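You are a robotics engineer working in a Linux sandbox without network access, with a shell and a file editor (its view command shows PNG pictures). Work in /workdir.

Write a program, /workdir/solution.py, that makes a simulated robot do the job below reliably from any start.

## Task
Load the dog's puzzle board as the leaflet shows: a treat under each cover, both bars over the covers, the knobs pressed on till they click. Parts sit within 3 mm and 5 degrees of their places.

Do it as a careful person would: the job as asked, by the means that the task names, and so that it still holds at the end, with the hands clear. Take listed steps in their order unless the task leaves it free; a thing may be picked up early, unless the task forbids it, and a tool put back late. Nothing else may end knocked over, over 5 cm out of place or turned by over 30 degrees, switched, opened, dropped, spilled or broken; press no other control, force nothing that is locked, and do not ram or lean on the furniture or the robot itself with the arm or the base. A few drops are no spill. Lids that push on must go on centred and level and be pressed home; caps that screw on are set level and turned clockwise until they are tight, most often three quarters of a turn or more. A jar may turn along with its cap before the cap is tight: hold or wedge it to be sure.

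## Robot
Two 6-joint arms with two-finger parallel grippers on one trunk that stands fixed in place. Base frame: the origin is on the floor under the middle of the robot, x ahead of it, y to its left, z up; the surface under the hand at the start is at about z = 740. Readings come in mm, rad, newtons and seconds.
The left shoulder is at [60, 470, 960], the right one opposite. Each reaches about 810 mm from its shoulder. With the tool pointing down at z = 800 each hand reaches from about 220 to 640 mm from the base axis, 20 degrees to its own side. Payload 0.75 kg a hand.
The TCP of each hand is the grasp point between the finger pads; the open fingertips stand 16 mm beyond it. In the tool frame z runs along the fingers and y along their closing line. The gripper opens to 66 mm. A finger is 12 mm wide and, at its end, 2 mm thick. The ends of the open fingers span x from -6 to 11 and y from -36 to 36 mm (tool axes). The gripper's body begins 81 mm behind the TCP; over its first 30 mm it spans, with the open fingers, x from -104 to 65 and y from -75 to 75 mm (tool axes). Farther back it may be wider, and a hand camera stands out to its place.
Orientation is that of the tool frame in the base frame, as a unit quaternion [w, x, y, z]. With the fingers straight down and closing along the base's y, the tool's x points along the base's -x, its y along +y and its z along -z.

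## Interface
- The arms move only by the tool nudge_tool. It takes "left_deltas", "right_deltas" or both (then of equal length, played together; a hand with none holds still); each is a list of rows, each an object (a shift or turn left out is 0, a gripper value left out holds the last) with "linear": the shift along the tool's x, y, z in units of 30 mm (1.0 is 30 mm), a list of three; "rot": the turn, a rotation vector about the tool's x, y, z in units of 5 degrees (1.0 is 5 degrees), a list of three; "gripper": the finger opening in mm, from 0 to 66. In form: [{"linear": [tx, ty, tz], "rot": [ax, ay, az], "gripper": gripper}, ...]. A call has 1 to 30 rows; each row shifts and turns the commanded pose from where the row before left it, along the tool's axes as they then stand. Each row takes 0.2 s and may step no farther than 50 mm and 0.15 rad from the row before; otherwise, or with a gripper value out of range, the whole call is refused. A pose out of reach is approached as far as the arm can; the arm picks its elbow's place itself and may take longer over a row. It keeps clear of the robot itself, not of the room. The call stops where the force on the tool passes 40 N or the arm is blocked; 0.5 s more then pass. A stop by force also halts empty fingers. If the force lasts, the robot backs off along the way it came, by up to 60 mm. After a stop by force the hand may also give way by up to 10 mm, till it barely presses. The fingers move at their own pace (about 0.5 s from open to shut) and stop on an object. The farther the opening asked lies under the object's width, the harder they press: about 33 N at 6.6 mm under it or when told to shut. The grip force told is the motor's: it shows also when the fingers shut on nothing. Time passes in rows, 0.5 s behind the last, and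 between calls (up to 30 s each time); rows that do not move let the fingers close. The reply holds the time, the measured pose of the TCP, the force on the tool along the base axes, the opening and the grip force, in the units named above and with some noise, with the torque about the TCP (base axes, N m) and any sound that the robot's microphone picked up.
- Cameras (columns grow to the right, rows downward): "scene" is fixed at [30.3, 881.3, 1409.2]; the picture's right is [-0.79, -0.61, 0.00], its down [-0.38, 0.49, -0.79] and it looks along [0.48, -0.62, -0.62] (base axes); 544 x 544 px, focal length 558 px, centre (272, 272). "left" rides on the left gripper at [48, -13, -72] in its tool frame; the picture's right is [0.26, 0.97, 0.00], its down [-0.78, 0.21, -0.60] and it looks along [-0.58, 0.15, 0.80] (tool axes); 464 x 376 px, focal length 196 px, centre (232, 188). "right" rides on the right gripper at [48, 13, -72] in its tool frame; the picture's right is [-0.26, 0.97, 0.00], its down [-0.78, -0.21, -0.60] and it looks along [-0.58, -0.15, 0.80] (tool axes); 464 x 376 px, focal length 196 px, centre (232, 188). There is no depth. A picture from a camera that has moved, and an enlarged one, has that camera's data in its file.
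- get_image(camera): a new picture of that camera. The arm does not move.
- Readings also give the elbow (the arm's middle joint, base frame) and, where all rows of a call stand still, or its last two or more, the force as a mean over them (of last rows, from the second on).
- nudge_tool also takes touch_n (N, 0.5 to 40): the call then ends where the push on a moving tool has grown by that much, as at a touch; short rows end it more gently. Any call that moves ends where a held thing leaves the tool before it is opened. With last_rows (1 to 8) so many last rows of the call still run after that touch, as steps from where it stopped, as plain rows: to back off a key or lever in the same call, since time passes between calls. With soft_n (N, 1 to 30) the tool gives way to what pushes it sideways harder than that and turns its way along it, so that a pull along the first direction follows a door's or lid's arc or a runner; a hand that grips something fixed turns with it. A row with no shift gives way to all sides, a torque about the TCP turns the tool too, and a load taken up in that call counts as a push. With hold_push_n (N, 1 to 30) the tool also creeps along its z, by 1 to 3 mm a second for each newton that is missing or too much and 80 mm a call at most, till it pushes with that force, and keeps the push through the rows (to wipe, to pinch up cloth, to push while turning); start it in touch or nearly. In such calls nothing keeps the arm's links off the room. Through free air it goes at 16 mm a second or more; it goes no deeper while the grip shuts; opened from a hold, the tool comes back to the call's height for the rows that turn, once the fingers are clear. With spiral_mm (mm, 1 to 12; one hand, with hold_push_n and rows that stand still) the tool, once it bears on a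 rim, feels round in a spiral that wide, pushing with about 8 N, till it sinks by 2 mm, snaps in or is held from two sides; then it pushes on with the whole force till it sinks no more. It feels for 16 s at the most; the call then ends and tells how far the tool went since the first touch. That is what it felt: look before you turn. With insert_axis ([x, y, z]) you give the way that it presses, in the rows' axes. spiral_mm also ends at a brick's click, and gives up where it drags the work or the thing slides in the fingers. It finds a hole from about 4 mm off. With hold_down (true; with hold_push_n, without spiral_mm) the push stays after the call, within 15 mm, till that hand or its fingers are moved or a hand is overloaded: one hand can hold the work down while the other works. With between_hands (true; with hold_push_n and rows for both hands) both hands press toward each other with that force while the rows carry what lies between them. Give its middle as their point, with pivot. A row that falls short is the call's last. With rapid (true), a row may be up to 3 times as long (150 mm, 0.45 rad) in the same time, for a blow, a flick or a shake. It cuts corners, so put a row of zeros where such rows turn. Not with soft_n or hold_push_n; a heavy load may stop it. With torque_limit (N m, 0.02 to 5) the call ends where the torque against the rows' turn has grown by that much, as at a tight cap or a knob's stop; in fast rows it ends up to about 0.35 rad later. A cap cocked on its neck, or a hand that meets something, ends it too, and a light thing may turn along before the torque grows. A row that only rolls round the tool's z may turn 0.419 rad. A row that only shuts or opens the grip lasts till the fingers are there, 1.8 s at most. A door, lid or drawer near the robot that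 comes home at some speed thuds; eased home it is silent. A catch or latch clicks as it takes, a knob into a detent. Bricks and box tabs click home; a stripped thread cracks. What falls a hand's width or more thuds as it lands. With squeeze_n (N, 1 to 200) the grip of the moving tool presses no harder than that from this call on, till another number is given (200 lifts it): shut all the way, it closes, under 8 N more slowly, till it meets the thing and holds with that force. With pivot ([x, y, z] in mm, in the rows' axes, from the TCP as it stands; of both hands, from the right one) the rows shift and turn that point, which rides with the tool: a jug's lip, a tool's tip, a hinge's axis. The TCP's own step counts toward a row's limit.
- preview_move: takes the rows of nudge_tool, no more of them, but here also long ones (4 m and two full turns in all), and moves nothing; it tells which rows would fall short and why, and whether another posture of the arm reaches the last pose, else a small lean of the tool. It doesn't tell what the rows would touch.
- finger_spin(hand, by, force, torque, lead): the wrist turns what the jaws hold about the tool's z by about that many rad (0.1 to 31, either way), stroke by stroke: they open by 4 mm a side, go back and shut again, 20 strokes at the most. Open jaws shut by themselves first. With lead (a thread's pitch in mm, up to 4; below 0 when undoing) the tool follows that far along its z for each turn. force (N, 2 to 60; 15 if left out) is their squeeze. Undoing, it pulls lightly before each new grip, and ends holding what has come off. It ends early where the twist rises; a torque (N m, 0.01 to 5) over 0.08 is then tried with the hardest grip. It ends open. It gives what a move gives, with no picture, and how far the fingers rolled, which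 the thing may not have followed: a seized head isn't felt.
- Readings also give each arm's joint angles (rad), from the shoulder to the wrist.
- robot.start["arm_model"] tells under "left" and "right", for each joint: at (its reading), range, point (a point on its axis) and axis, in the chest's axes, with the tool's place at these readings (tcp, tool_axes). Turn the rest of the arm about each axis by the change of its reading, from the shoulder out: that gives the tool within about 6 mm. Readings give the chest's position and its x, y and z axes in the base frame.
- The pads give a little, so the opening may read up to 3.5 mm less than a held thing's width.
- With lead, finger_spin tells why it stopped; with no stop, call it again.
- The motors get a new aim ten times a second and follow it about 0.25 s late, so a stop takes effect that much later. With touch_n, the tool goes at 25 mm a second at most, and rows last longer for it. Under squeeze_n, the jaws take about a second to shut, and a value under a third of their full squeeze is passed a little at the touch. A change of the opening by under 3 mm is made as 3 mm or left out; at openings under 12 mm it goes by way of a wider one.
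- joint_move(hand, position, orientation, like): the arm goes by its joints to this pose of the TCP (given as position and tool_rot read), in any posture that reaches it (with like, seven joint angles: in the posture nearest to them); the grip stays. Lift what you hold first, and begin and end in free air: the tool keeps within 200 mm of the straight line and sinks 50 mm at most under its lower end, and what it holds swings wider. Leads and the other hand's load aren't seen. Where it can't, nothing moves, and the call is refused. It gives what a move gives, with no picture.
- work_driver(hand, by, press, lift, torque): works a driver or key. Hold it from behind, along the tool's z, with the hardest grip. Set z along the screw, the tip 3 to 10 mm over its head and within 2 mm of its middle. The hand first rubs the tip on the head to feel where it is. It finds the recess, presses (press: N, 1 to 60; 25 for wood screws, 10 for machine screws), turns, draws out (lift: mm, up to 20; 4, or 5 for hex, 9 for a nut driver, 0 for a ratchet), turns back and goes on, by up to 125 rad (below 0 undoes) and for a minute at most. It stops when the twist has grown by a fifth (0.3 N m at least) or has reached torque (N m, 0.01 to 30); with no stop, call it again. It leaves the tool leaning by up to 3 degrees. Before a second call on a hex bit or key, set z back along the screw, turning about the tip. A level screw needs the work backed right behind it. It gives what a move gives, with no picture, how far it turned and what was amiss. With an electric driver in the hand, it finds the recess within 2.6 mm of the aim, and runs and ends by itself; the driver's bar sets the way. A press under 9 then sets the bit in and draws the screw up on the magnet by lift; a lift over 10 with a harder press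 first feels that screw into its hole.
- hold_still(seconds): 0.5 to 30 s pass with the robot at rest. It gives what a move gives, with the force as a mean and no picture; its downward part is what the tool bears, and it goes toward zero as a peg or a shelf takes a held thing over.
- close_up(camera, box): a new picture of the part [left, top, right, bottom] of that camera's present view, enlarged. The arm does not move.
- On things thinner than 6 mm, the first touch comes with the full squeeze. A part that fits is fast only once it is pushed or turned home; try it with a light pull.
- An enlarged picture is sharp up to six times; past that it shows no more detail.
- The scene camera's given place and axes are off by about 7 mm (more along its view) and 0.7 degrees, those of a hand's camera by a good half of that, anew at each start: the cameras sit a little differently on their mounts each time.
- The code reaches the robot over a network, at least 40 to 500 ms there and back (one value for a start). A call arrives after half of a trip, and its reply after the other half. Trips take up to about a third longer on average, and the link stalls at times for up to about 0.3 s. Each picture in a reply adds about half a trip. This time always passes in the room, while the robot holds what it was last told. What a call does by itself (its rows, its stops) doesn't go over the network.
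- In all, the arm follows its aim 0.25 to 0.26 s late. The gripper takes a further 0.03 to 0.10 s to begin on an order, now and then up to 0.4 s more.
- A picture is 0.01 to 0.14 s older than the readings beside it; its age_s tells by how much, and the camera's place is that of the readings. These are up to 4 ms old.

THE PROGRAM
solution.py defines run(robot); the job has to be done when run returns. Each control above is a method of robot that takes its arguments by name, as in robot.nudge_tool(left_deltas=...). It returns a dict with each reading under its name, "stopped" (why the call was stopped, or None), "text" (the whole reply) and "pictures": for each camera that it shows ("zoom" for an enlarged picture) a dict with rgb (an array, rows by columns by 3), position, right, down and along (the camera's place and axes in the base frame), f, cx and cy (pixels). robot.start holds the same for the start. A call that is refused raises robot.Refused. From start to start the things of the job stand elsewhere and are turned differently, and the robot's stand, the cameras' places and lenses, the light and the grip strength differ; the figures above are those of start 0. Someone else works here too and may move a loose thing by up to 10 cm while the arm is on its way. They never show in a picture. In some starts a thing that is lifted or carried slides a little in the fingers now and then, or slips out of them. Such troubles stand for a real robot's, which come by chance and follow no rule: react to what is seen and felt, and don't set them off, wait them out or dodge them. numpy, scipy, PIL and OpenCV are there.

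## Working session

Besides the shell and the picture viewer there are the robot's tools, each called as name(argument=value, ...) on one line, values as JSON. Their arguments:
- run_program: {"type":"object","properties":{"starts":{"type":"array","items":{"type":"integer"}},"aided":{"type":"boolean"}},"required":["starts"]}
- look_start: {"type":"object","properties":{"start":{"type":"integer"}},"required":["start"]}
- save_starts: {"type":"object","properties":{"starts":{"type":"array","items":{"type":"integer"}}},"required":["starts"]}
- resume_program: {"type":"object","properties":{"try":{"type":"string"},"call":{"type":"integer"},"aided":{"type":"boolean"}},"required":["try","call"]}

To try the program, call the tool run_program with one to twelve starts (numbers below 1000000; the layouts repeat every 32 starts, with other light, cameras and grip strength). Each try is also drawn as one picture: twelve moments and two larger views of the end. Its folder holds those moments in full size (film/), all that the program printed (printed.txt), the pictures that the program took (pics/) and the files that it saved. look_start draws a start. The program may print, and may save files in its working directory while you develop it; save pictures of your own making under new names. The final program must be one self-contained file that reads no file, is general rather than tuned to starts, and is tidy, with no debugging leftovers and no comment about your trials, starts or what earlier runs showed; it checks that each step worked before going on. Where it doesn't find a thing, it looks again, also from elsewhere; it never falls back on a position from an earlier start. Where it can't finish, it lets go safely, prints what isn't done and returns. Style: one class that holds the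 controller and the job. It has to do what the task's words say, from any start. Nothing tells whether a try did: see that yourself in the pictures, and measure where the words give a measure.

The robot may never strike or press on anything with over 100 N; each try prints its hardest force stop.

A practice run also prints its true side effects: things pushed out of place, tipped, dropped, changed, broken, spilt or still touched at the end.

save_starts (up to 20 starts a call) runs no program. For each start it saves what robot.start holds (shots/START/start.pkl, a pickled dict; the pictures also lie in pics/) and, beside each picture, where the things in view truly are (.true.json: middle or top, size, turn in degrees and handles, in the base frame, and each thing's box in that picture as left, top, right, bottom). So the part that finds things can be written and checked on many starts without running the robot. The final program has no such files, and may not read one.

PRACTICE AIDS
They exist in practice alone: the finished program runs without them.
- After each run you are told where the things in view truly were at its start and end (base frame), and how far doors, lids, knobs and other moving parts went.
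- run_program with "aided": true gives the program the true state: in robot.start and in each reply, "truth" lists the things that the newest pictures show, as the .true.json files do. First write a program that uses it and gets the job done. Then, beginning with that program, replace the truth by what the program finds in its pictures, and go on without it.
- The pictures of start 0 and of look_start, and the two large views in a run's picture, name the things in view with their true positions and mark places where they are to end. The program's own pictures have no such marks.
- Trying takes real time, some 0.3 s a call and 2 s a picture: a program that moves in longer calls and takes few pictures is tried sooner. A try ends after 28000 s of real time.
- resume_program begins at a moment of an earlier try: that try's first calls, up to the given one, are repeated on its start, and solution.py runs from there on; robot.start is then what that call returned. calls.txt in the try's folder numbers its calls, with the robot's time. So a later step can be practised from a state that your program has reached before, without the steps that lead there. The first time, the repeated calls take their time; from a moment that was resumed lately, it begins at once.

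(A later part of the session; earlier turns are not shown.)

```bash
cd /workdir && cat src/b_arms.py src/c_sight.py
```

```text
# Joint friction: how far the command must lead a joint that moves, to either side of its rest
FRICTION = np.array([.003, .022, .0085, .0035, .005, .0045])
TRAVEL_HEIGHT = 96.
STEEPEST = 30  # degrees of lean with which a part is still fitted
COARSE, FINE = (14, 10, 7, 5, 3, 2, 1.5), (5, 3, 2, 1.5, 1.5)


class PuzzleLoader:
    """The controller and the job. A step that fails raises RuntimeError and is tried anew."""

    def __init__(self, robot):
        self.robot = robot
        self.table = 740.
        self.arms = []
        for hand, sign in (('left', -1), ('right', 1)):
            model = robot.start['arm_model'][hand]
            shoulder = shift(*np.round(np.add(model['point'][1], robot.start['chest position'])))
            self.arms.append(Record(
                hand=hand, signs=np.array([sign, 1, 1, sign, 1, sign]), shoulder=shoulder, base=shoulder,
                offsets=np.zeros(6), mount=np.eye(4), cast=np.zeros(2, np.float32), lenses=[],
                aim=None, way=np.zeros(6), bias=np.zeros(6), parked=False, held=None, hold=None))
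        self.read(robot.start)
        self.board = Record(name='board', kind=board_kind(), pose=None, seat=None)
        kinds = [('treat', TREAT)] * 6 + list(COVERS.items()) + [('bar', BAR)] * 2 + [('knob', KNOB)] * 2
        self.parts = [Record(name=name, kind=kind, pose=None, seat=None, tries=0) for name, kind in kinds]
        self.bare = np.zeros(CELLS.shape[:2], bool)
        self.dice = np.random.default_rng(0)

    # Moving the arms

    def read(self, reply):
        self.reply = reply
        for arm in self.arms:
            q = np.array(reply[arm.hand + '_joint angles'])[[0, 1, 3, 4, 5, 6]] * arm.signs
            miss = reply[arm.hand + '_position'] - (arm.shoulder @ forward(q))[:3, 3]
            slopes = jacobian(q)[:3]
            arm.q = q + slopes.T @ np.linalg.solve(slopes @ slopes.T + 4e4 * np.eye(3), miss)
            arm.gap = reply[arm.hand + '_finger_gap']
            arm.force = np.array(reply[arm.hand + '_wrist_force'])

    def call(self, control, **arguments):
        try:
            self.read(getattr(self.robot, control)(**arguments))
        except self.robot.Refused as refusal:
            raise RuntimeError(f'{control} was refused: {refusal}') from None
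        return self.reply

    @staticmethod
    def tool(arm, q=None):
        """Where the tool truly is at these joint readings."""
        return arm.base @ forward((arm.q if q is None else q) + arm.offsets)

    @staticmethod
    def joints(arm, pose):
        """The joint readings at which the tool truly has this pose."""
        return inverse(inv(arm.base) @ pose) - arm.offsets

    @staticmethod
    def lead(arm, q):
        """How far the command has to be ahead of the joints, against friction and weight."""
        pose = forward(q)
        load = norm(pose[:2, 3] - HAND * pose[:2, 2]) / 500
        return (arm.way * FRICTION + [0, -.026, -.005, 0, 0, 0] + arm.bias) * [1, load, 1, 1, 1, 1]

    def anchor(self, arm):
        """Gives the arm an absolute command where it stands, so that relative rows can follow."""
        arm.way = np.zeros(6)
        aim = arm.q + self.lead(arm, arm.q)
        pose = arm.shoulder @ forward(aim)
        x, y, z, w = Rotation.from_matrix(pose[:3, :3]).as_quat()
        self.call('joint_move', hand=arm.hand, position=pose[:3, 3].tolist(), orientation=[w, x, y, z],
                  like=np.insert(aim * arm.signs, 2, 0).tolist())
        arm.aim = aim

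    def send(self, arm, aims):
        """Plays these joint commands as rows; returns what the robot told of them."""
        rows, text = [], ''
        for aim in aims:
            whole = to_twist(inv(forward(arm.aim)) @ forward(aim))
            count = 1 + int(max(norm(whole[:3]) / 42, norm(whole[3:]) / .13))
            poses = forward(np.linspace(arm.aim, aim, count + 1))
            for step in map(to_twist, inv(poses[:-1]) @ poses[1:]):
                rows.append({'linear': (step[:3] / 30).tolist(), 'rot': (step[3:] / DEGREE / 5).tolist()})
            arm.aim = aim
        arm.parked = False
        for first in range(0, len(rows), 30):
            reply = self.call('nudge_tool', **{arm.hand + '_deltas': rows[first:first + 30]})
            text += reply['text']
            if reply['stopped']:
                self.back_off(arm)
                raise RuntimeError(f'the {arm.hand} arm was stopped: {reply["stopped"]}')
        return text

    def back_off(self, arm):
        """Rises out of a contact after a stop, which leaves the command unknown."""
        row = {'linear': (self.tool(arm)[2, :3] * .5).tolist()}
        self.call('nudge_tool', **{arm.hand + '_deltas': [row] * 6})
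        self.anchor(arm)

    def glide(self, arm, goals, pace=25.):
        """Moves through these poses by at most pace a row, keeping to the heights between them."""
        aims, q = [], arm.q
        for goal in goals:
            start, end = self.tool(arm, q), self.joints(arm, goal)
            if not within_range(end, -.1):
                raise RuntimeError(f'the {arm.hand} arm cannot reach there')
            count = 1 + int(max(norm(goal[:3, 3] - start[:3, 3]) / pace, abs(end - q).max() / .11))
            poses = self.tool(arm, np.linspace(q, end, count + 1)[1:])
            line = np.linspace(start[:3, 3], goal[:3, 3], count + 1)[1:]
            axes = slice(0, 3) if apart(start, goal) < 60 and abs(end - q)[3:].max() < .5 else slice(2, 3)
            poses[:, axes, 3] = line[:, axes]
            for step in self.joints(arm, poses):
                arm.way = np.where(abs(step - q) > 4e-4, np.sign(step - q), arm.way)
                q = step
                aims.append(q + self.lead(arm, q))
            aims.append(aims[-1])
        self.send(arm, aims)

    def trim(self, arm, goal, point, pace=4.):
        """Makes a small move of a point of the tool, by as few of the stickier joints as will do."""
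        slopes, now = jacobian(arm.q + arm.offsets, point), self.tool(arm)
        error = np.r_[carry(goal, point) - carry(now, point), to_twist(goal @ inv(now))[3:]]
        slack = np.array([.15, .15, 1.2, .7 * DEGREE, .7 * DEGREE, .2 * DEGREE])
        for free in ([3, 4, 5], [0, 3, 4, 5], [1, 3, 4, 5], [0, 1, 3, 4, 5], [0, 2, 3, 4, 5], range(6)):
            move = np.zeros(6)
            move[free] = np.linalg.lstsq(slopes[:, free] / slack[:, None], error / slack, rcond=None)[0]
            if (abs(slopes @ move - error) < slack).all():
                break
        way = np.where(abs(move) > 8e-4, np.sign(move), arm.way)
        before = self.lead(arm, arm.q)
        arm.way = way
        start = arm.aim + .85 * (self.lead(arm, arm.q) - before)
        count = 1 + int(norm(error[:3]) / pace)
        return self.send(arm, [start + move * min(k / count, 1) for k in range(1, count + 2)])

    def settle(self, arm, goal, point=PAD, within=.7):
        """Trims until the point is that near its goal sideways, and the tool is set right."""
        for _ in range(7):
            now = self.tool(arm)
            miss, twist = carry(goal, point) - carry(now, point), to_twist(goal @ inv(now))[3:] / DEGREE
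            if (norm(miss[:2]) < within and abs(miss[2]) < 2.5
                    and norm(twist[:2]) < 1.3 and abs(twist[2]) < .7 * within):
                return
            self.trim(arm, raised(goal, -miss[2] * (abs(miss[2]) < 2.5)), point)

    def descend(self, arm, goal, point, guided=0.):
        """Lowers a point of the tool to its goal; gives up where it is held up.

        Over the last guided mm, the part is left to find its own way sideways.
        """
        lag = 0.
        while lag < 6:
            now = self.tool(arm)
            height = (carry(now, point) - carry(goal, point))[2]
            if height < 1.25:
                return True
            step = height / np.ceil(height / 11)
            self.trim(arm, raised(goal, height - step) if height > guided else raised(now, -step), point)
            lag += step - (carry(now, point) - carry(self.tool(arm), point))[2]
        return False

    def relax(self, arm):
        """Takes all push out of the command, so that the tool stays put when it lets go."""
        arm.way = np.zeros(6)
        self.send(arm, [arm.q + self.lead(arm, arm.q)])

    def rise(self, arm, height):
        self.glide(arm, [raised(self.tool(arm), height)], 8)

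    def underside(self, arm, pose):
        """The lowest height of the gripper and what it holds, with the tool at this pose."""
        points = gripper_points(arm.gap)
        if arm.held:
            points = np.vstack([points, carry(arm.hold, arm.held.kind.solids[0].points)])
        return carry(pose, points)[:, 2].min()

    def aloft(self, arm, pose):
        return raised(pose, max(0., self.table + TRAVEL_HEIGHT - self.underside(arm, pose)))

    def travel(self, arm, goal):
        """Goes up, over everything on the table and down, with the other arm out of the way."""
        for other in self.arms:
            if other is not arm:
                self.park(other)
        now = self.tool(arm)
        self.glide(arm, [self.aloft(arm, now), self.aloft(arm, goal), goal])
        arm.bias += .3 * (self.joints(arm, goal) - arm.q).clip(-.012, .012)

    def park(self, arm):
        if not arm.parked:
            outward = -.25 * arm.signs[0]
            goal = arm.shoulder @ turn(2, outward) @ shift(290, 0, 0) @ pointing(0, 0)
            self.glide(arm, [self.aloft(arm, self.tool(arm)), goal], 35)
            arm.parked = True

    def grip(self, arm, gap, squeeze=200):
        self.call('nudge_tool', squeeze_n=squeeze, **{arm.hand + '_deltas': [{'gripper': gap}]})

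    # Seeing

    def look(self, arm):
        """Takes a picture with the hand's camera, whose place also tells the joints more finely."""
        picture = self.robot.get_image(camera=arm.hand)['pictures'][arm.hand]
        camera = shift(*picture['position'])
        camera[:3, :3] = Rotation.from_matrix(
            np.array([picture['right'], picture['down'], picture['along']]).T).as_matrix()
        arm.lenses.append(to_twist(inv(arm.shoulder @ forward(arm.q)) @ camera))
        arm.lens = from_twist(np.median(arm.lenses, 0))
        arm.q = inverse(inv(arm.shoulder) @ camera @ inv(arm.lens))
        view = Record(arm=arm, q=arm.q, gap=arm.gap, lens=arm.lens, focal=picture['f'],
                      centre=np.array([picture['cx'], picture['cy']]) - .5,
                      rgb=cv2.GaussianBlur(np.float32(picture['rgb']), (0, 0), .7))
        self.orient(view)
        return view

    def orient(self, view):
        """Works out where the camera stood and which pixels the fingers leave open."""
        tool = self.tool(view.arm, view.q)
        view.pose = tool @ view.arm.mount @ view.lens
        hidden = np.zeros(view.rgb.shape[:2], np.uint8)
        for side in (-1, 1):
            sections = [carry(tool, finger_section(section, view.gap, side)) for section in FINGER]
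            for pair in zip(sections, sections[1:]):
                spots = np.int32(np.clip(pixels(view, np.vstack(pair)), -9999, 9999))
                cv2.fillConvexPoly(hidden, cv2.convexHull(spots), 1)
        margin = 2 * int(view.focal / (90 if view.arm.offsets.any() else 16)) + 1
        view.open = np.pad(1 - cv2.dilate(hidden, np.ones((margin, margin)))[3:-3, 3:-3], 3)

    def from_above(self, view, height):
        """The picture laid out on the map, for that height, and the cells that it shows."""
        places = np.dstack([CELLS, np.full(CELLS.shape[:2], self.table + height)])
        spots = pixels(view, places)
        steep = unit(view.pose[:3, 3] - places)[..., 2] > .42
        return sampled(view, spots), shown(view, spots) & steep & (CELLS[..., 0] > PLATFORM_FRONT)

    def balance(self, arm, views):
        """Takes the camera's colour cast from the commonest tint before the robot, the table's."""
        middle = (abs(CELLS - [470, 0]) < [230, 520]).all(-1)
        tints = np.vstack([chroma(rgb[known & middle]) for rgb, known in
                           (self.from_above(view, 0) for view in views)])
        tint = np.median(tints, 0)
        for reach in (.3, .15, .08, .05, .05):
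            tint = np.median(tints[norm(tints - tint, axis=1) < reach], 0)
        arm.cast = np.float32(tint - TINTS['table'])

    def note_bare(self, view):
        rgb, known = self.from_above(view, 0)
        self.bare |= known & (likeness(rgb, view.arm.cast, 'table') > .5)

    def screens(self, thing):
        """The other things that may stand between a camera and this one."""
        for part in self.parts:
            if part.seat is not None:
                part.pose = self.board.pose @ part.seat
        for arm in self.arms:
            if arm.held:
                arm.held.pose = self.tool(arm) @ arm.hold
        fitted = [part for part in self.parts if part.seat is not None and part.kind.width > 20]
        others = self.parts + [self.board]
        if thing is self.board:
            others = fitted + [arm.held for arm in self.arms if arm.held]
        return [other for other in others if other is not thing and other.pose is not None]

    def spot(self, view, kind, level=0., spread=(30, 1.5, 1, 30)):
        """Every fit of this kind of thing that the view bears out, standing level above the table."""
        rgb, known = self.from_above(view, level + kind.face)
        signal = np.float32(known * (2 * likeness(rgb, view.arm.cast, kind.colour) - 1))
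        long = kind.symmetry == 1
        yaws = np.arange(0, np.pi, 5 * DEGREE) if long else np.arange(0, 2 * np.pi / kind.symmetry, .35)
        if not hasattr(kind, 'stencils'):
            kind.stencils = [stencil(kind, yaw) for yaw in yaws]
        scores = np.array([cv2.filter2D(signal, -1, pattern, borderType=cv2.BORDER_CONSTANT)
                           for pattern in kind.stencils])
        fits = []
        for _ in range(10):
            k, i, j = np.unravel_index(scores.argmax(), scores.shape)
            if scores[k, i, j] < .8:
                break
            place = shift(*CELLS[i, j], self.table + level)
            tries = [yaws[k], yaws[k] + np.pi] if long else yaws
            spans = COARSE[2 * (kind is TREAT):]
            fits.append(max((track([view], kind, place @ turn(2, yaw), spread, spans) for yaw in tries),
                            key=lambda fit: fit.score))
            taken = np.zeros(known.shape, np.uint8)
            paint(taken, carry(place @ turn(2, yaws[k]), ring(kind.outline, 16, 0) * (1 + .4 * long)), 1)
            scores[:, taken > 0] = 0
        return [fit for fit in fits if fit.score > .7 and fit.share > .5]

    def take_stock(self, views, levels=(0.,)):
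        """Gives a pose to each missing part that these views show."""
        for kind in {id(part.kind): part.kind for part in self.parts if part.pose is None}.values():
            fits = [fit for view in views for level in levels
                    for fit in self.spot(view, kind, level + 4 * (kind is TREAT and not level))]
            for fit in sorted(fits, key=lambda fit: -fit.score - .2 * min(fit.share, 1)):
                missing = [part for part in self.parts if part.kind is kind and part.pose is None]
                if missing and self.plausible(kind, fit.pose):
                    missing[0].pose = fit.pose

    def plausible(self, kind, pose):
        """Whether a new find is not just a piece of something that is known."""
        middle = carry(pose, [0, 0, kind.face / 2])
        for other in self.parts + [self.board]:
            if other.pose is not None:
                inside = carry(inv(other.pose), middle)
                beyond = (other.kind.outline[:, :2] @ inside[:2] - other.kind.outline[:, 2]).max()
                if beyond < 7 and inside[2] < other.kind.face + 3:
                    return False
        return True

    def refit(self, view, thing, spread, least=.7, looks=None):
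        """Measures a thing anew, near where it should be; tells whether it is there."""
        screens, best = self.screens(thing), None
        for spans in (FINE, COARSE):
            fit = track([view], looks or thing.kind, thing.pose, spread, spans, screens)
            if best is None or fit.score > best.score:
                best = fit
            if best.score > .88:
                break
        if best.score > least:
            thing.pose = best.pose
        return best.score > least

    def viewpoint(self, arm, target, bearing, elevation, distance, roll=0.):
        """The tool pose from which the camera sees the target, above the fingers in its picture."""
        lens = arm.lens[:3, 3]
        ray = unit(np.array([-.27, -lens[1] / 150, 1.]))
        pose = pointing(bearing, np.pi / 2 - elevation - np.arcsin(-ray[0])) @ turn(2, roll)
        return shift(*target) @ pose @ shift(*-(lens + distance * ray))

    def sweep(self, arm, twist=0.):
        """Pictures of all the table that lies within this arm's reach."""
        views = []
        for radius, lean, bearings in ((400, -5, (-.25, .4, 1.)), (520, 25, (.85, .35, -.1))):
            for bearing in bearings:
                swing = turn(2, arm.signs[0] * (bearing + twist / 2))
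                self.travel(arm, arm.shoulder @ swing @ shift(radius, 0, 20) @ pointing(twist, lean * DEGREE))
                views.append(self.look(arm))
        return views

    def find_board(self, views, spread=(30, 1.5, 1, 30)):
        fits = [fit for view in views for fit in self.spot(view, self.board.kind, spread=spread)]
        if not fits:
            raise RuntimeError('the board is not to be seen')
        self.board.pose = max(fits, key=lambda fit: fit.score + .05 * fit.share).pose

    def study_board(self, arm, count=8):
        """Views the board from the most varied postures, and fits it in each view."""
        target = carry(self.board.pose, [0, 0, BOARD_TOP])
        bearing = np.arctan2(*(target - arm.shoulder[:3, 3])[1::-1])
        poses = np.array([self.viewpoint(arm, target, bearing + swing, elevation * DEGREE, distance, roll)
                          for swing in (-.9, -.45, 0, .45, .9) for elevation in (42, 55, 70, 85)
                          for distance in (230, 280) for roll in (-1.1, -.5, 0, .5, 1.1)])
        postures = self.joints(arm, poses)
        usable = within_range(postures, .15) & (poses[:, 2, 3] > self.table + 125) & (poses[:, 0, 3] < 580)
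        poses, postures = poses[usable], postures[usable] * [2, 1.5, 1, 1.5, 1.5, .7]
        chosen = [norm(postures - postures.mean(0), axis=1).argmin()]
        while len(chosen) < count:
            chosen.append(norm(postures[:, None] - postures[chosen], axis=2).min(1).argmax())
        sightings = []
        for k in chosen[:1] + sorted(chosen[1:], key=lambda k: postures[k, 5]):
            self.travel(arm, poses[k])
            view = self.look(arm)
            guesses = [fit.pose for fit in self.spot(view, self.board.kind, spread=(30, 15, 4, 30))]
            fits = [track([view], self.board.kind, guess, (30, 30, 5, 5), (20,) + COARSE)
                    for guess in guesses + [self.board.pose]]
            fit = max(fits, key=lambda fit: fit.score)
            if fit.score > .8 and fit.share > .6:
                doubt = inv(fit.info) + np.diag([.3] * 3 + [.001] * 3) ** 2
                sightings.append(Record(view=view, camera=inv(fit.pose) @ view.pose,
                                        weight=inv(np.linalg.cholesky(doubt))))
        return sightings

    def calibrate(self, sightings):
        """Fits joint offsets and camera mounts so that all sightings show one level board."""
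        rough = shift(*self.board.pose[:2, 3], self.table) @ turn(2, heading(self.board.pose))
        doubt = np.r_[50, 50, 4, .2, np.tile(np.r_[[.02, .008, .008, .04, .04, .04], [3.5] * 3, [.005] * 5], 2)]

        def misses(values):
            self.board.pose = rough @ shift(*values[:3]) @ turn(2, values[3])
            for arm, own in zip(self.arms, values[4:].reshape(2, -1)):
                arm.offsets, arm.mount = own[:6], from_twist(own[6:12])
                arm.base = arm.shoulder @ turn(0, own[12]) @ turn(1, own[13])
            return np.array([s.weight @ to_twist(s.camera @ inv(
                self.tool(s.view.arm, s.view.q) @ s.view.arm.mount @ s.view.lens) @ self.board.pose)
                for s in sightings])

        best = least_squares(lambda x: np.r_[misses(x * doubt).ravel(), x], np.zeros(len(doubt)),
                             loss='soft_l1', f_scale=3).x
        agree = norm(misses(best * doubt), axis=1) < 8
        self.table = self.board.pose[2, 3]
        return all(sum(ok for ok, s in zip(agree, sightings) if s.view.arm is arm) >= 6 for arm in self.arms)

    def survey(self):
        """Calibrates the arms on the board and finds the parts."""
        views = []
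        for arm in self.arms:
            self.anchor(arm)
            self.grip(arm, 66)
        for arm in self.arms:
            own = self.sweep(arm)
            self.balance(arm, own)
            views += own
        self.find_board(views, (30, 15, 4, 30))
        for _ in range(3):
            sightings = [sighting for arm in self.arms[::-1] for sighting in self.study_board(arm)]
            if sightings and self.calibrate(sightings):
                break
        else:
            raise RuntimeError('the views of the board do not agree')
        for view in views + [sighting.view for sighting in sightings]:
            self.orient(view)
            self.note_bare(view)
        self.take_stock(views)
```

```bash
cd /workdir && cat src/d_plan.py src/e_job.py
```

```text
    # Planning

    def relief(self, without=None):
        """How high the known things stand on each cell of the map, with a margin."""
        heights = np.float32(CELLS[..., 0] < PLATFORM_FRONT + 6) * np.float32(PLATFORM_TOP - self.table)
        held = [arm.held for arm in self.arms]
        bodies = [carry(thing.pose, body.points) for thing in self.screens(without)
                  if not any(thing is other for other in held) for body in thing.kind.solids]
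        for points in sorted(bodies, key=lambda points: points[:, 2].max()):
            paint(heights, points, points[:, 2].max() - self.table + 4)
        return cv2.dilate(heights, np.ones((3, 3)))

    def room(self, without=None):
        """How far each cell is from the nearest one that is not known to be free table."""
        free = self.bare.astype(np.uint8)
        if without:
            paint(free, carry(without.pose, ring(without.kind.outline, 20, 0)), 1)
        free = cv2.morphologyEx(free, cv2.MORPH_CLOSE, np.ones((4, 4)))
        free[self.relief(without) > 0] = 0
        return CELL * cv2.distanceTransform(np.pad(free, 1), cv2.DIST_L2, 5)[1:-1, 1:-1]

    def clear(self, heights, points):
        return (points[:, 2] - self.table > heights[cell_of(points)]).all()

    def strain(self, arm, poses):
        """How awkward it is to come down to each of these tool poses; infinite out of reach."""
        q = self.joints(arm, poses)
        reached = within_range(q) & within_range(self.joints(arm, raised(poses, 80)), -.07)
        cost = (((1.15 - q[..., 2]).clip(0) / .4) ** 2 + ((.7 - q[..., 4]).clip(0) / .3) ** 2
                + ((q[..., 1] - 1.1).clip(0) / .05) ** 2 + (q[..., 3] / 1.2) ** 2 + (q[..., 5] / 2.4) ** 4)
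        return np.where(reached, cost, np.inf)

    @staticmethod
    def fingertips_at(height, yaw, lean):
        """The tool pose whose pads are over the origin and whose lowest tip is at that height."""
        return (shift(0, 0, height + 6.5 * np.cos(lean) + 5.5 * abs(np.sin(lean)))
                @ pointing(yaw, lean) @ shift(*-PAD))

    def vacancies(self, kind):
        taken = [part.seat for part in self.parts if part.kind is kind and part.seat is not None]
        return [seat for seat in kind.seats if all(apart(seat, other) > 20 for other in taken)]

    def fittings(self, kind):
        """Every pose on the board in which this kind of part is still wanted."""
        return np.array([seat @ turn(2, 2 * np.pi * k / kind.symmetry)
                         for seat in self.vacancies(kind) for k in range(kind.symmetry)])

    def stopovers(self, part):
        """Free places on the table, and how awkward it is to take the part to a seat from each."""
        kind = part.kind
        places = shift(*self.dice.uniform([220, -480], [680, 700], (5000, 2)).T, self.table)
        places = places @ turn(2, self.dice.uniform(-np.pi, np.pi, len(places)))
        edge = dotted(ring(kind.outline, 0, 0), 15)[0]
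        room = self.room(part)[cell_of(edge @ places[:, :3, :3].swapaxes(1, 2) + places[:, None, :3, 3])].min(1)
        usable = np.flatnonzero(room > 20)[:500]
        places, costs = places[usable], np.full(len(usable), np.inf)
        grasps = self.fingertips_at(kind.tips, *self.approaches(kind, STEEPEST - 5))
        seats = self.board.pose @ self.fittings(kind)
        for arm in self.arms:
            reach = norm((places - arm.shoulder)[:, :2, 3], axis=1)
            for grasp in grasps[::1 + len(grasps) // 60]:
                if self.choose_place(arm, part, inv(grasp), seats, 0) is not None:
                    costs = np.minimum(costs, self.strain(arm, places @ grasp) + ((reach - 420) / 50) ** 2)
        return places, costs + (45 / room[usable]) ** 2

    @staticmethod
    def approaches(kind, steepest):
        yaws, leans = np.meshgrid(np.arange(kind.sides) * 2 * np.pi / kind.sides,
                                  np.arange(-20, steepest + 1, 5) * DEGREE)
        return yaws.ravel(), leans.ravel()

    def choose_grasp(self, part, places, extra, steepest):
        """The easiest way to grip the part so that it can be set down at one of these places."""
        kind = part.kind
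        yaws, leans = self.approaches(kind, steepest)
        grasps = self.fingertips_at(kind.tips, yaws, leans)
        costs = np.full((len(self.arms), len(grasps), len(places)), np.inf)
        for arm, own in zip(self.arms, costs):
            first = self.strain(arm, part.pose @ grasps) + (leans / .3) ** 2
            first += self.dice.random(len(first)) * part.tries
            able = np.isfinite(first)
            own[able] = first[able, None] + 2 * self.strain(arm, places @ grasps[able, None]) + extra
        heights = self.relief(part)
        gaps = [(gap, gripper_points(gap)) for gap in (kind.width + 22, kind.width + 10)]
        body = gripper_body(kind)
        for _ in range(400):
            side, k, place = np.unravel_index(costs.argmin(), costs.shape)
            if np.isinf(costs[side, k, place]):
                break
            gap = next((gap for gap, points in gaps
                        if self.clear(heights, carry(part.pose @ grasps[k], points))), None)
            if gap is None:
                costs[:, k] = np.inf
            elif self.clear(heights, carry(raised(places[place], kind.release) @ grasps[k], body)):
                return Record(arm=self.arms[side], grasp=grasps[k], gap=gap, cost=costs[side, k, place])
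            else:
                costs[:, k, place] = np.inf
        return None

    def choose_place(self, arm, part, hold, places, extra):
        """The index of the easiest of these places for a part held like that, or None."""
        goals = raised(places, part.kind.release) @ inv(hold)
        costs = 2 * self.strain(arm, goals) + extra
        if np.isinf(costs).all():
            return None
        heights, body = self.relief(part), gripper_body(part.kind)
        return next((k for k in np.argsort(costs)[:np.isfinite(costs).sum()]
                     if self.clear(heights, carry(goals[k], body))), None)

    def remoteness(self, thing, middles, facings):
        """How far the board's seats, or a bar's middle, lie beyond easy reach."""
        shoulders = np.array([flat(arm.shoulder)[0] for arm in self.arms])
        if thing is not self.board:
            return (abs(np.subtract.outer(middles, shoulders)).min(-1) - 480).clip(0)
        seats = np.multiply.outer(np.array(WELLS + POSTS) @ [1, 1j], facings) + middles
        return norm((abs(np.subtract.outer(seats, shoulders)) - 590).clip(0), axis=(0, -1)) / 2

    def choose_drag(self, thing, holes, tips):
        """The pull by one of the holes that, with another to follow, leaves the thing nearest."""
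        room, heights, points = self.room(thing), self.relief(thing), gripper_points(0)
        holes = np.array(holes) @ [1, 1j]
        now = self.remoteness(thing, *flat(thing.pose))
        first = slides(thing.kind, holes, *np.atleast_1d(*flat(thing.pose)), room)
        costs = self.remoteness(thing, first.middle, first.facing) + abs(first.way) / 40
        tried = self.dice.permutation(np.argsort(costs)[:600])[:120]
        second = slides(thing.kind, holes, first.middle[tried], first.facing[tried], room)
        np.minimum.at(costs, tried[second.origin], self.remoteness(thing, second.middle, second.facing) + 10
                      + (abs(first.way[tried[second.origin]]) + abs(second.way)) / 40)
        leans = np.arange(0, 46, 5) * DEGREE
        for k in np.argsort(costs)[:(costs < now - 18).sum()]:
            start = carry(thing.pose, [first.hole[k].real, first.hole[k].imag, 0])
            way = np.array([first.way[k].real, first.way[k].imag, 0])
            for arm in sorted(self.arms, key=lambda arm: norm(start - arm.shoulder[:3, 3])):
                yaw = np.arctan2(*(start - arm.shoulder[:3, 3])[1::-1])
                tools = shift(*start) @ self.fingertips_at(tips, yaw, leans)
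                efforts = self.strain(arm, tools) + self.strain(arm, shift(*way) @ tools) + (leans / .3) ** 2
                tool = tools[efforts.argmin()]
                if np.isfinite(efforts.min()) and all(
                        self.clear(heights, carry(shift(*way * share) @ tool, points))
                        for share in np.linspace(0, 1, 12)):
                    return Record(arm=arm, grasp=inv(thing.pose) @ tool, way=way)
        return None

    # The job

    def approach(self, arm, thing, grasp, gap, above):
        """Comes down to a thing in two stages, measuring it at each, and ends at the grasp."""
        self.travel(arm, raised(thing.pose @ grasp, above + 45))
        self.grip(arm, gap)
        for height in (above + 45, above):
            if height == above:
                self.glide(arm, [raised(thing.pose @ grasp, above)], 12)
            view, before = self.look(arm), thing.pose
            self.note_bare(view)
            if not self.refit(view, thing, (10, 2, 1, 10)):
                self.miss(thing, view)
            if apart(before, thing.pose) > 12:
                raise RuntimeError(f'the {thing.name} has moved')
        goal = thing.pose @ grasp
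        self.settle(arm, raised(goal, above - 3), within=3)
        if not self.descend(arm, goal, PAD):
            self.rise(arm, 40)
            raise RuntimeError(f'the fingers were held up at the {thing.name}')

    def miss(self, thing, view):
        if thing is self.board:
            self.find_board([view])
        else:
            thing.pose = None
            self.take_stock([view])
        raise RuntimeError(f'the {thing.name} is not where it was')

    @staticmethod
    def holds(arm, kind):
        return kind.width - 5 < arm.gap < kind.width + 3

    def drag(self, thing, holes, tips, slack):
        """Draws a thing nearer with the shut fingertips in a hole; tells whether there was a way."""
        pull = self.choose_drag(thing, holes, tips)
        if pull is None:
            return False
        arm = pull.arm
        self.approach(arm, thing, pull.grasp, 0, thing.kind.face - tips + 10)
        self.glide(arm, [shift(*pull.way + slack * unit(pull.way)) @ thing.pose @ pull.grasp], 5)
        self.relax(arm)
        self.rise(arm, 70)
        return True

    def fetch(self, parts):
        """Picks up the handiest of these parts, for its seat or else for a nearer place."""
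        plans = [(self.choose_grasp(part, self.board.pose @ self.fittings(part.kind), 0, STEEPEST), part)
                 for part in parts]
        if not any(plan for plan, _ in plans):
            plans = [(self.choose_grasp(part, *self.stopovers(part), 55), part) for part in parts]
        plans = [(plan, part) for plan, part in plans if plan]
        if not plans:
            if any(self.drag(part, BAR_HOLES, 4, 4) for part in parts if part.kind is BAR):
                return
            raise RuntimeError(f'there is no way to grip the {parts[0].name}')
        plan, part = min(plans, key=lambda pair: pair[0].cost)
        part.tries += 1
        arm, kind = plan.arm, part.kind
        self.approach(arm, part, plan.grasp, plan.gap, kind.height - kind.tips + 10)
        self.grip(arm, 0, kind.squeeze)
        if not self.holds(arm, kind):
            self.grip(arm, plan.gap)
            raise RuntimeError(f'the {part.name} was not gripped')
        arm.held, arm.hold = part, inv(self.tool(arm)) @ part.pose
        self.rise(arm, 50)
        self.gauge(arm, self.look(arm))

    def gauge(self, arm, view, least=.7):
        """Measures how the part lies in the fingers; tells whether it was seen there."""
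        part = arm.held
        if part.kind is TREAT:
            seen = self.refit(view, part, (.5, .5, 1, 1), .8)
        else:
            seen = self.refit(view, part, (3, 3, 5, 6), least)
        arm.hold = inv(self.tool(arm)) @ part.pose
        if part.kind is TREAT:
            arm.hold[1, 3] = 0
        return seen

    def deliver(self, arm):
        """Fits what the arm holds, or sets it down where it can be gripped better."""
        part = arm.held
        seats = self.fittings(part.kind)
        k = self.choose_place(arm, part, arm.hold, self.board.pose @ seats, 0)
        if k is not None and tilt(arm.hold) > np.pi - (STEEPEST + 4) * DEGREE:
            return self.fit(arm, seats[k])
        places, costs = self.stopovers(part)
        k = self.choose_place(arm, part, arm.hold, places, costs)
        if k is None:
            raise RuntimeError(f'there is no place for the {part.name}')
        goal = places[k] @ inv(arm.hold)
        self.travel(arm, raised(goal, 15))
        self.descend(arm, raised(goal, -2), arm.hold[:3, 3])
        self.let_go(arm)
        self.refit(self.look(arm), part, (5, 2, 1, 6))

    def let_go(self, arm):
        part = arm.held
        part.pose, arm.held = self.tool(arm) @ arm.hold, None
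        self.relax(arm)
        self.grip(arm, part.kind.width + part.kind.spare)
        self.rise(arm, 55)

    def fit(self, arm, seat):
        """Lines the part up over its seat by sight, lowers it, lets go and sees that it sits."""
        part, kind = arm.held, arm.held.kind

        def over(height):
            return raised(self.board.pose @ seat, height) @ inv(arm.hold)

        def measure(least):
            view = self.look(arm)
            self.gauge(arm, view, least)
            if not self.refit(view, self.board, (8, 2, .7, 3)):
                self.miss(self.board, view)
            return view

        def height():
            return (self.tool(arm) @ arm.hold - self.board.pose @ seat)[2, 3]

        self.travel(arm, over(kind.entry + 40))
        view = measure(.7)
        if kind is TREAT and self.notice_treats(view):
            return
        self.glide(arm, [over(kind.entry + 15)], 10)
        measure(.9)
        point = arm.hold[:3, 3]
        self.descend(arm, over(kind.entry + 4), point)
        self.settle(arm, over(max(height(), kind.entry + 4)), point, .6 if kind is BAR else 1.1)
        self.descend(arm, over(kind.release), point, 0 if kind is TREAT else kind.entry)
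        self.look(arm)
        if kind is KNOB:
            self.press(arm, over(0))
        elif height() > kind.release + 3:
            self.rise(arm, kind.entry + 20)
            raise RuntimeError(f'the {part.name} did not go in')
        if kind is TREAT:
            self.settle(arm, over(height()), point, 1.2)
        self.let_go(arm)
        self.inspect(self.look(arm), part, seat)

    def press(self, arm, goal):
        for _ in range(10):
            now = self.tool(arm)
            text = self.trim(arm, raised(now, -4), arm.hold[:3, 3])
            if 'click' in text:
                break

    def count(self, part, seat):
        part.seat = seat
        self.board.kind = board_kind([other.kind for other in self.parts if other.seat is not None])

    def inspect(self, view, part, seat):
        """Counts the part as fitted if the view shows it in its seat."""
        if part.kind is TREAT:
            self.refit(view, self.board, (8, 2, .7, 3))
            part.pose = None
            if not self.notice_treats(view):
                raise RuntimeError('the treat is not to be seen in its well')
            return
        self.count(part, seat)
        self.refit(view, self.board, (8, 2, .7, 3))
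        self.count(part, None)
        part.pose = self.board.pose @ seat
        if not self.refit(view, part, (5, 4, 6, 8), looks=part.kind.seated):
            self.miss(part, view)
        off = to_twist(inv(self.board.pose @ seat) @ part.pose)
        if norm(off[:2]) > 3 or off[2] > 3 or norm(off[3:5]) > 4 * DEGREE:
            raise RuntimeError(f'the {part.name} does not sit right')
        self.count(part, seat)

    def notice_treats(self, view):
        """Counts the treats that the view shows in wells taken for empty; tells whether there were any."""
        held = [arm.held for arm in self.arms if arm.held]
        loose = [part for part in self.parts if part.kind is TREAT and part.seat is None
                 and not any(part is other for other in held)]
        fits = [(seat, track([view], TREAT.seated, self.board.pose @ seat, (4, 2, 1, 20), COARSE[2:], held))
                for seat in self.vacancies(TREAT) if norm((self.board.pose @ seat - view.pose)[:3, 3]) < 220]
        filled = [seat for seat, fit in fits if fit.score > .8 and fit.share > .72]
        for seat, part in zip(filled, sorted(loose, key=lambda part: part.pose is not None)):
            part.seat, part.pose = seat, self.board.pose @ seat
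        return bool(filled and loose)

    def search(self):
        for arm in self.arms:
            views = self.sweep(arm, self.dice.uniform(-.5, .5))
            self.take_stock(views, (0, BOARD_TOP))

    def step(self, stage):
        """Does the next thing for the parts of this stage."""
        for arm in self.arms:
            if arm.held and not self.holds(arm, arm.held.kind):
                lost, arm.held = arm.held, None
                self.miss(lost, self.look(arm))
            if arm.held:
                return self.deliver(arm)
        found = [part for part in stage if part.pose is not None]
        if not found:
            return self.search()
        self.fetch(found)

    def draw_board(self):
        for _ in range(6):
            before = self.board.pose
            if not self.drag(self.board, WELLS, 20, 18):
                return
            arm = next(arm for arm in self.arms if not arm.parked)
            self.travel(arm, raised(self.tool(arm), 90))
            view = self.look(arm)
            self.find_board([view])
            self.note_bare(view)

    def work(self):
        self.survey()
        self.draw_board()
        for first, last in ((0, 6), (6, 12), (12, 14), (14, 16)):
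            steps = 3 * (last - first) + 8
            while stage := [part for part in self.parts[first:last] if part.seat is None]:
                steps -= 1
                if steps < 0:
                    return
                try:
                    self.step(stage)
                except RuntimeError as setback:
                    print(setback)
        for arm in self.arms:
            self.park(arm)
```

```bash
cd /workdir && cat dev/base.py dev/tail_job.py dev/replay.py dev/resume.py dev/show.py build.sh
```

```text
import pickle, time, traceback
LOG=open('log.txt','w')
def log(*a): print(*a,file=LOG,flush=True)
_track=track
def dg(t): return np.r_[t[:3],t[3:]/DEGREE]
class Dev(PuzzleLoader):
    views=[]; n=0; marks=[]
    def call(self,control,**k):
        self.n+=1; r=super().call(control,**k)
        extra=[l for l in r['text'].split('\n') if l.strip() and not l.startswith(('left_','right_','chest','t:','stops so far')) and 'joints allow a turn' not in l]
        keys=[k for k in r if k not in self.robot.start and not k.endswith('mean force') and k not in('stopped','text','pictures')]
        if r['stopped'] or extra: log(f'   [{self.n}] TEXT',r['stopped'],'|',' | '.join(extra)[:600],keys)
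        return r
    def look(self,arm):
        self.n+=1; v=super().look(arm); v.n=self.n
        self.views.append(dict(n=self.n,hand=arm.hand,q=v.q,gap=v.gap,focal=v.focal,centre=v.centre,lens=v.lens,t=self.reply['t'],fits=[],
            things=[(p.name,p.pose,p.seat) for p in [self.board]+self.parts])); return v
    def calibrate(self,sightings):
        ok=super().calibrate(sightings)
        log('calib',ok,len(sightings),self.table,np.array([norm(s.weight@to_twist(s.camera@inv(self.tool(s.view.arm,s.view.q)@s.view.arm.mount@s.view.lens)@self.board.pose)) for s in sightings]))
        return ok
    def survey(self):
        super().survey()
        for p in [self.board]+self.parts: log(p.name,None if p.pose is None else (p.pose[:3,3],round(heading(p.pose)/DEGREE,1)))
    def refit(self,view,thing,spread,*more,**kw):
        global track
        fits=[]
        def spy(*a,**k): fits.append(_track(*a,**k)); fits[-1].guess=a[2]; return fits[-1]
        track=spy
        try: ok=super().refit(view,thing,spread,*more,**kw)
        finally: track=_track
        f=max(fits,key=lambda f:f.score); keep=thing.pose
        self.views[-1]['fits'].append(([p is thing for p in [self.board]+self.parts].index(True),f.guess,f.pose,spread,[(p.name,p.pose) for p in self.screens(thing)]))
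        thing.pose=keep
        log(f'   [{view.n}] refit {thing.name} {ok} score {f.score:.2f} share {f.share:.2f} n{len(fits)} moved',dg(to_twist(inv(f.guess)@f.pose)),f'z {f.pose[2,3]-self.table:.1f}')
        return ok
    def trim(self,arm,goal,point,pace=4.):
        e=lambda: np.r_[carry(goal,point)-carry(self.tool(arm),point),to_twist(goal@inv(self.tool(arm)))[3:]/DEGREE]
        a,q,aim=e(),arm.q,arm.aim; r=super().trim(arm,goal,point,pace)
        log(f'      [{self.n}] trim',a,'->',e(),'dq',(arm.q-q)*1e3,'daim',(arm.aim-aim)*1e3,'F',arm.force.round()); return r
    def glide(self,arm,goals,pace=25.):
        super().glide(arm,goals,pace)
        log(f'      [{self.n}] glide {arm.hand} miss',goals[-1][:3,3]-self.tool(arm)[:3,3],'q',arm.q,'dq',(self.joints(arm,goals[-1])-arm.q)*1e3,'way',arm.way)
    def grip(self,arm,gap,squeeze=200):
        b=self.tool(arm); super().grip(arm,gap,squeeze); log(f'      [{self.n}] grip {gap} -> {arm.gap}',self.reply[arm.hand+'_finger_force'],'moved',self.tool(arm)[:3,3]-b[:3,3])
    def approach(self,arm,thing,grasp,gap,above):
        log(f'[{self.n}] APPROACH {thing.name} {arm.hand} at',thing.pose[:3,3],f'{heading(thing.pose)/DEGREE:.0f} lean {180-tilt(grasp)/DEGREE:.0f} gap {gap} t {self.reply["t"]}')
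        super().approach(arm,thing,grasp,gap,above); log('   arrived',dg(to_twist(inv(thing.pose@grasp)@self.tool(arm))))
    def fit(self,arm,seat):
        log(f'[{self.n}] FIT {arm.held.name} {arm.hand}',seat[:3,3],f'lean {180-tilt(arm.hold)/DEGREE:.0f}'); self.seat_now=seat; self.part_now=arm.held
        super().fit(arm,seat)
    def inspect(self,view,part,seat):
        try: super().inspect(view,part,seat)
        finally:
            if part.pose is not None and part.kind is not TREAT: log('   RESULT',part.name,dg(to_twist(inv(self.board.pose@seat)@part.pose)))
    def notice_treats(self,view):
        global track
        def spy(*a,**k):
            f=_track(*a,**k)
            if f.score>.5: log(f'   [{view.n}] WELL',(inv(self.board.pose)@a[2])[:2,3],f'score {f.score:.2f} share {f.share:.2f}',dg(to_twist(inv(a[2])@f.pose)))
            return f
        track=spy
        try: return super().notice_treats(view)
        finally: track=_track
    def choose_drag(self,thing,holes,tips):
        p=super().choose_drag(thing,holes,tips); log('DRAG',thing.name,thing.pose[:3,3],round(heading(thing.pose)/DEGREE),self.remoteness(thing,*flat(thing.pose)),p and (p.grasp[:2,3],p.way)); return p
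    def step(self,stage):
        self.marks.append((self.n,pickle.dumps(self.state())))
        try: super().step(stage)
        except RuntimeError as e: log(f'[{self.n}] SETBACK',e); raise
    def state(self):
        P=[self.board]+self.parts
        return dict(arms=[{**vars(a),'held':a.held and [p is a.held for p in P].index(True)} for a in self.arms],table=self.table,bare=np.packbits(self.bare),things=[{k:v for k,v in vars(p).items() if k!='kind'} for p in P])
    def restore(self,S):
        P=[self.board]+self.parts
        for p,t in zip(P,S['things']): vars(p).update(t)
        for a,o in zip(self.arms,S['arms']): vars(a).update(o); a.held=a.held and P[a.held]
        self.table=S['table']; self.bare=np.unpackbits(S['bare'])[:self.bare.size].reshape(self.bare.shape)>0
        self.board.kind=board_kind([o.kind for o in self.parts if o.seat is not None])

def begin(robot,cls=None):
    np.set_printoptions(precision=1,suppress=True,linewidth=250,floatmode='fixed')
    if RESUME:
        import base64,zlib
        n,S,model=pickle.loads(zlib.decompress(base64.b64decode(RESUME)))
        robot.start.setdefault('arm_model',model)
    d=(cls or Dev)(robot)
    if RESUME: d.n=n; d.restore(pickle.loads(S)); d.survey=d.draw_board=lambda:None
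    return d
def end(d): pickle.dump(dict(views=d.views,marks=d.marks,state=d.state()),open('log.pkl','wb'))
def run(robot):
    d=begin(robot); t=time.process_time()
    try: d.work()
    except Exception as e: print('ERR',traceback.format_exc()[-900:]); log('ERR',e)
    print('cpu',round(time.process_time()-t),'t',d.reply['t'],'fitted',sum(p.seat is not None for p in d.parts))
    end(d)
import sys,pickle,glob,json; sys.path.insert(0,'dev'); sys.path.insert(0,'.')
from mont import mont
from PIL import Image
exec(compile(''.join(open(f).read() for f in sorted(glob.glob('src/*.py'))),'core','exec'))
np.set_printoptions(precision=2,suppress=True,linewidth=200)
class Fake:
    Refused=ValueError
    def __init__(s): s.start=pickle.load(open('shots/0/start.pkl','rb'))
def rundir(run): return glob.glob(f'runs/{run}*')[0] if not run.startswith('runs') else run
def restore(run):
    run=f'runs/{run}'; L=pickle.load(open(f'{run}/log.pkl','rb')); d=PuzzleLoader(Fake()); S=L['state']; d.run=run
    P=[d.board]+d.parts
    for p,t in zip(P,S['things']): vars(p).update(t)
    for a,o in zip(d.arms,S['arms']): vars(a).update(o); a.held=None
    d.table=S['table']; d.bare=np.unpackbits(S['bare'])[:d.bare.size].reshape(d.bare.shape)>0
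    d.V={o['n']:o for o in L['views']}
    files=sorted((f for f in glob.glob(f'{run}/pics/*.png') if '/000_' not in f),key=lambda f:int(f.split('/')[-1].split('_')[0]))
    for o,f in zip(L['views'][::-1],files[::-1]): o['file']=f
    return d,L
def getview(d,n):
    o=d.V[n]; rgb=np.array(Image.open(o['file']).convert('RGB'))
    v=Record(**o,raw=rgb,rgb=cv2.GaussianBlur(np.float32(rgb),(0,0),.7),arm=d.arms[o['hand']=='right']); d.orient(v)
    for p,t in zip([d.board]+d.parts,o['things']): p.pose,p.seat=t[1],t[2]
    d.board.kind=board_kind([p.kind for p in d.parts if p.seat is not None])
    return v
KINDS={'treat':TREAT,'bar':BAR,'knob':KNOB,**COVERS}
def scr(d,lst): return [Record(pose=p,kind=d.board.kind if n=='board' else KINDS[n]) for n,p in lst]
def overlay(v,kind=None,pose=None,screens=(),scale=1,im=None):
    if im is None:
        im=v.raw.copy(); im[cv2.morphologyEx(v.open,cv2.MORPH_GRADIENT,np.ones((2,2)))>0]=(255,255,0)
        im=cv2.resize(im,None,fx=scale,fy=scale,interpolation=cv2.INTER_CUBIC)
    if kind is not None:
        E=edges(v,kind,pose,1.5,screens)
        for e,u in zip(E,(pixels(v,carry(pose,E[:,:3]))+.5)*scale-.5):
            cv2.circle(im,(int(u[0]*16),int(u[1]*16)),14,(0,255,255) if e[8] and abs(e[6])<.5+.8*e[7] else (255,0,255),-1,cv2.LINE_AA,4)
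    return im
def fitpic(d,n,scale=2,crop=None):
    v=getview(d,n); im=overlay(v,scale=scale); P=[d.board]+d.parts
    for k,g,p,sp,sc in v.fits: im=overlay(v,P[k].kind,p,scr(d,sc),scale,im)
    if crop:
        k,g,p,sp,sc=next((f for f in v.fits if f[0]),v.fits[0]); c=np.int32(pixels(v,carry(p,[0,0,8]))*scale); h=crop*scale//2
        c=np.clip(c,h,np.array(im.shape[1::-1])-h); im=im[c[1]-h:c[1]+h,c[0]-h:c[0]+h].copy()
    cv2.putText(im,str(n),(4,16),0,.55,(255,255,255),2); return im
import sys,pickle,zlib,base64
# usage: resume.py RUN n  (the last mark at or before n) | resume.py none
if sys.argv[1]=='none': open('dev/state.py','w').write('\nRESUME=None\n'); sys.exit()
L=pickle.load(open(f'runs/{sys.argv[1]}/log.pkl','rb'))
n,S=[m for m in L['marks'] if m[0]<=int(sys.argv[2])][-1]
model=pickle.load(open('shots/0/start.pkl','rb'))['arm_model']
open('dev/state.py','w').write('\nRESUME=%r\n'%base64.b64encode(zlib.compress(pickle.dumps((n,S,model)))).decode()); print('resume at call',n)
exec(open('dev/replay.py').read())
# usage: show.py run scale crop cols n...
d,L=restore(sys.argv[1]); sc,crop,cols=map(int,sys.argv[2:5])
mont([fitpic(d,int(n),sc,crop) for n in sys.argv[5:]],'tmp/a.png',cols)
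#!/bin/bash
cat src/*.py dev/state.py dev/base.py dev/tail_${1:-job}.py > solution.py && python3 -c "import ast;ast.parse(open('solution.py').read())" && wc -l solution.py
```

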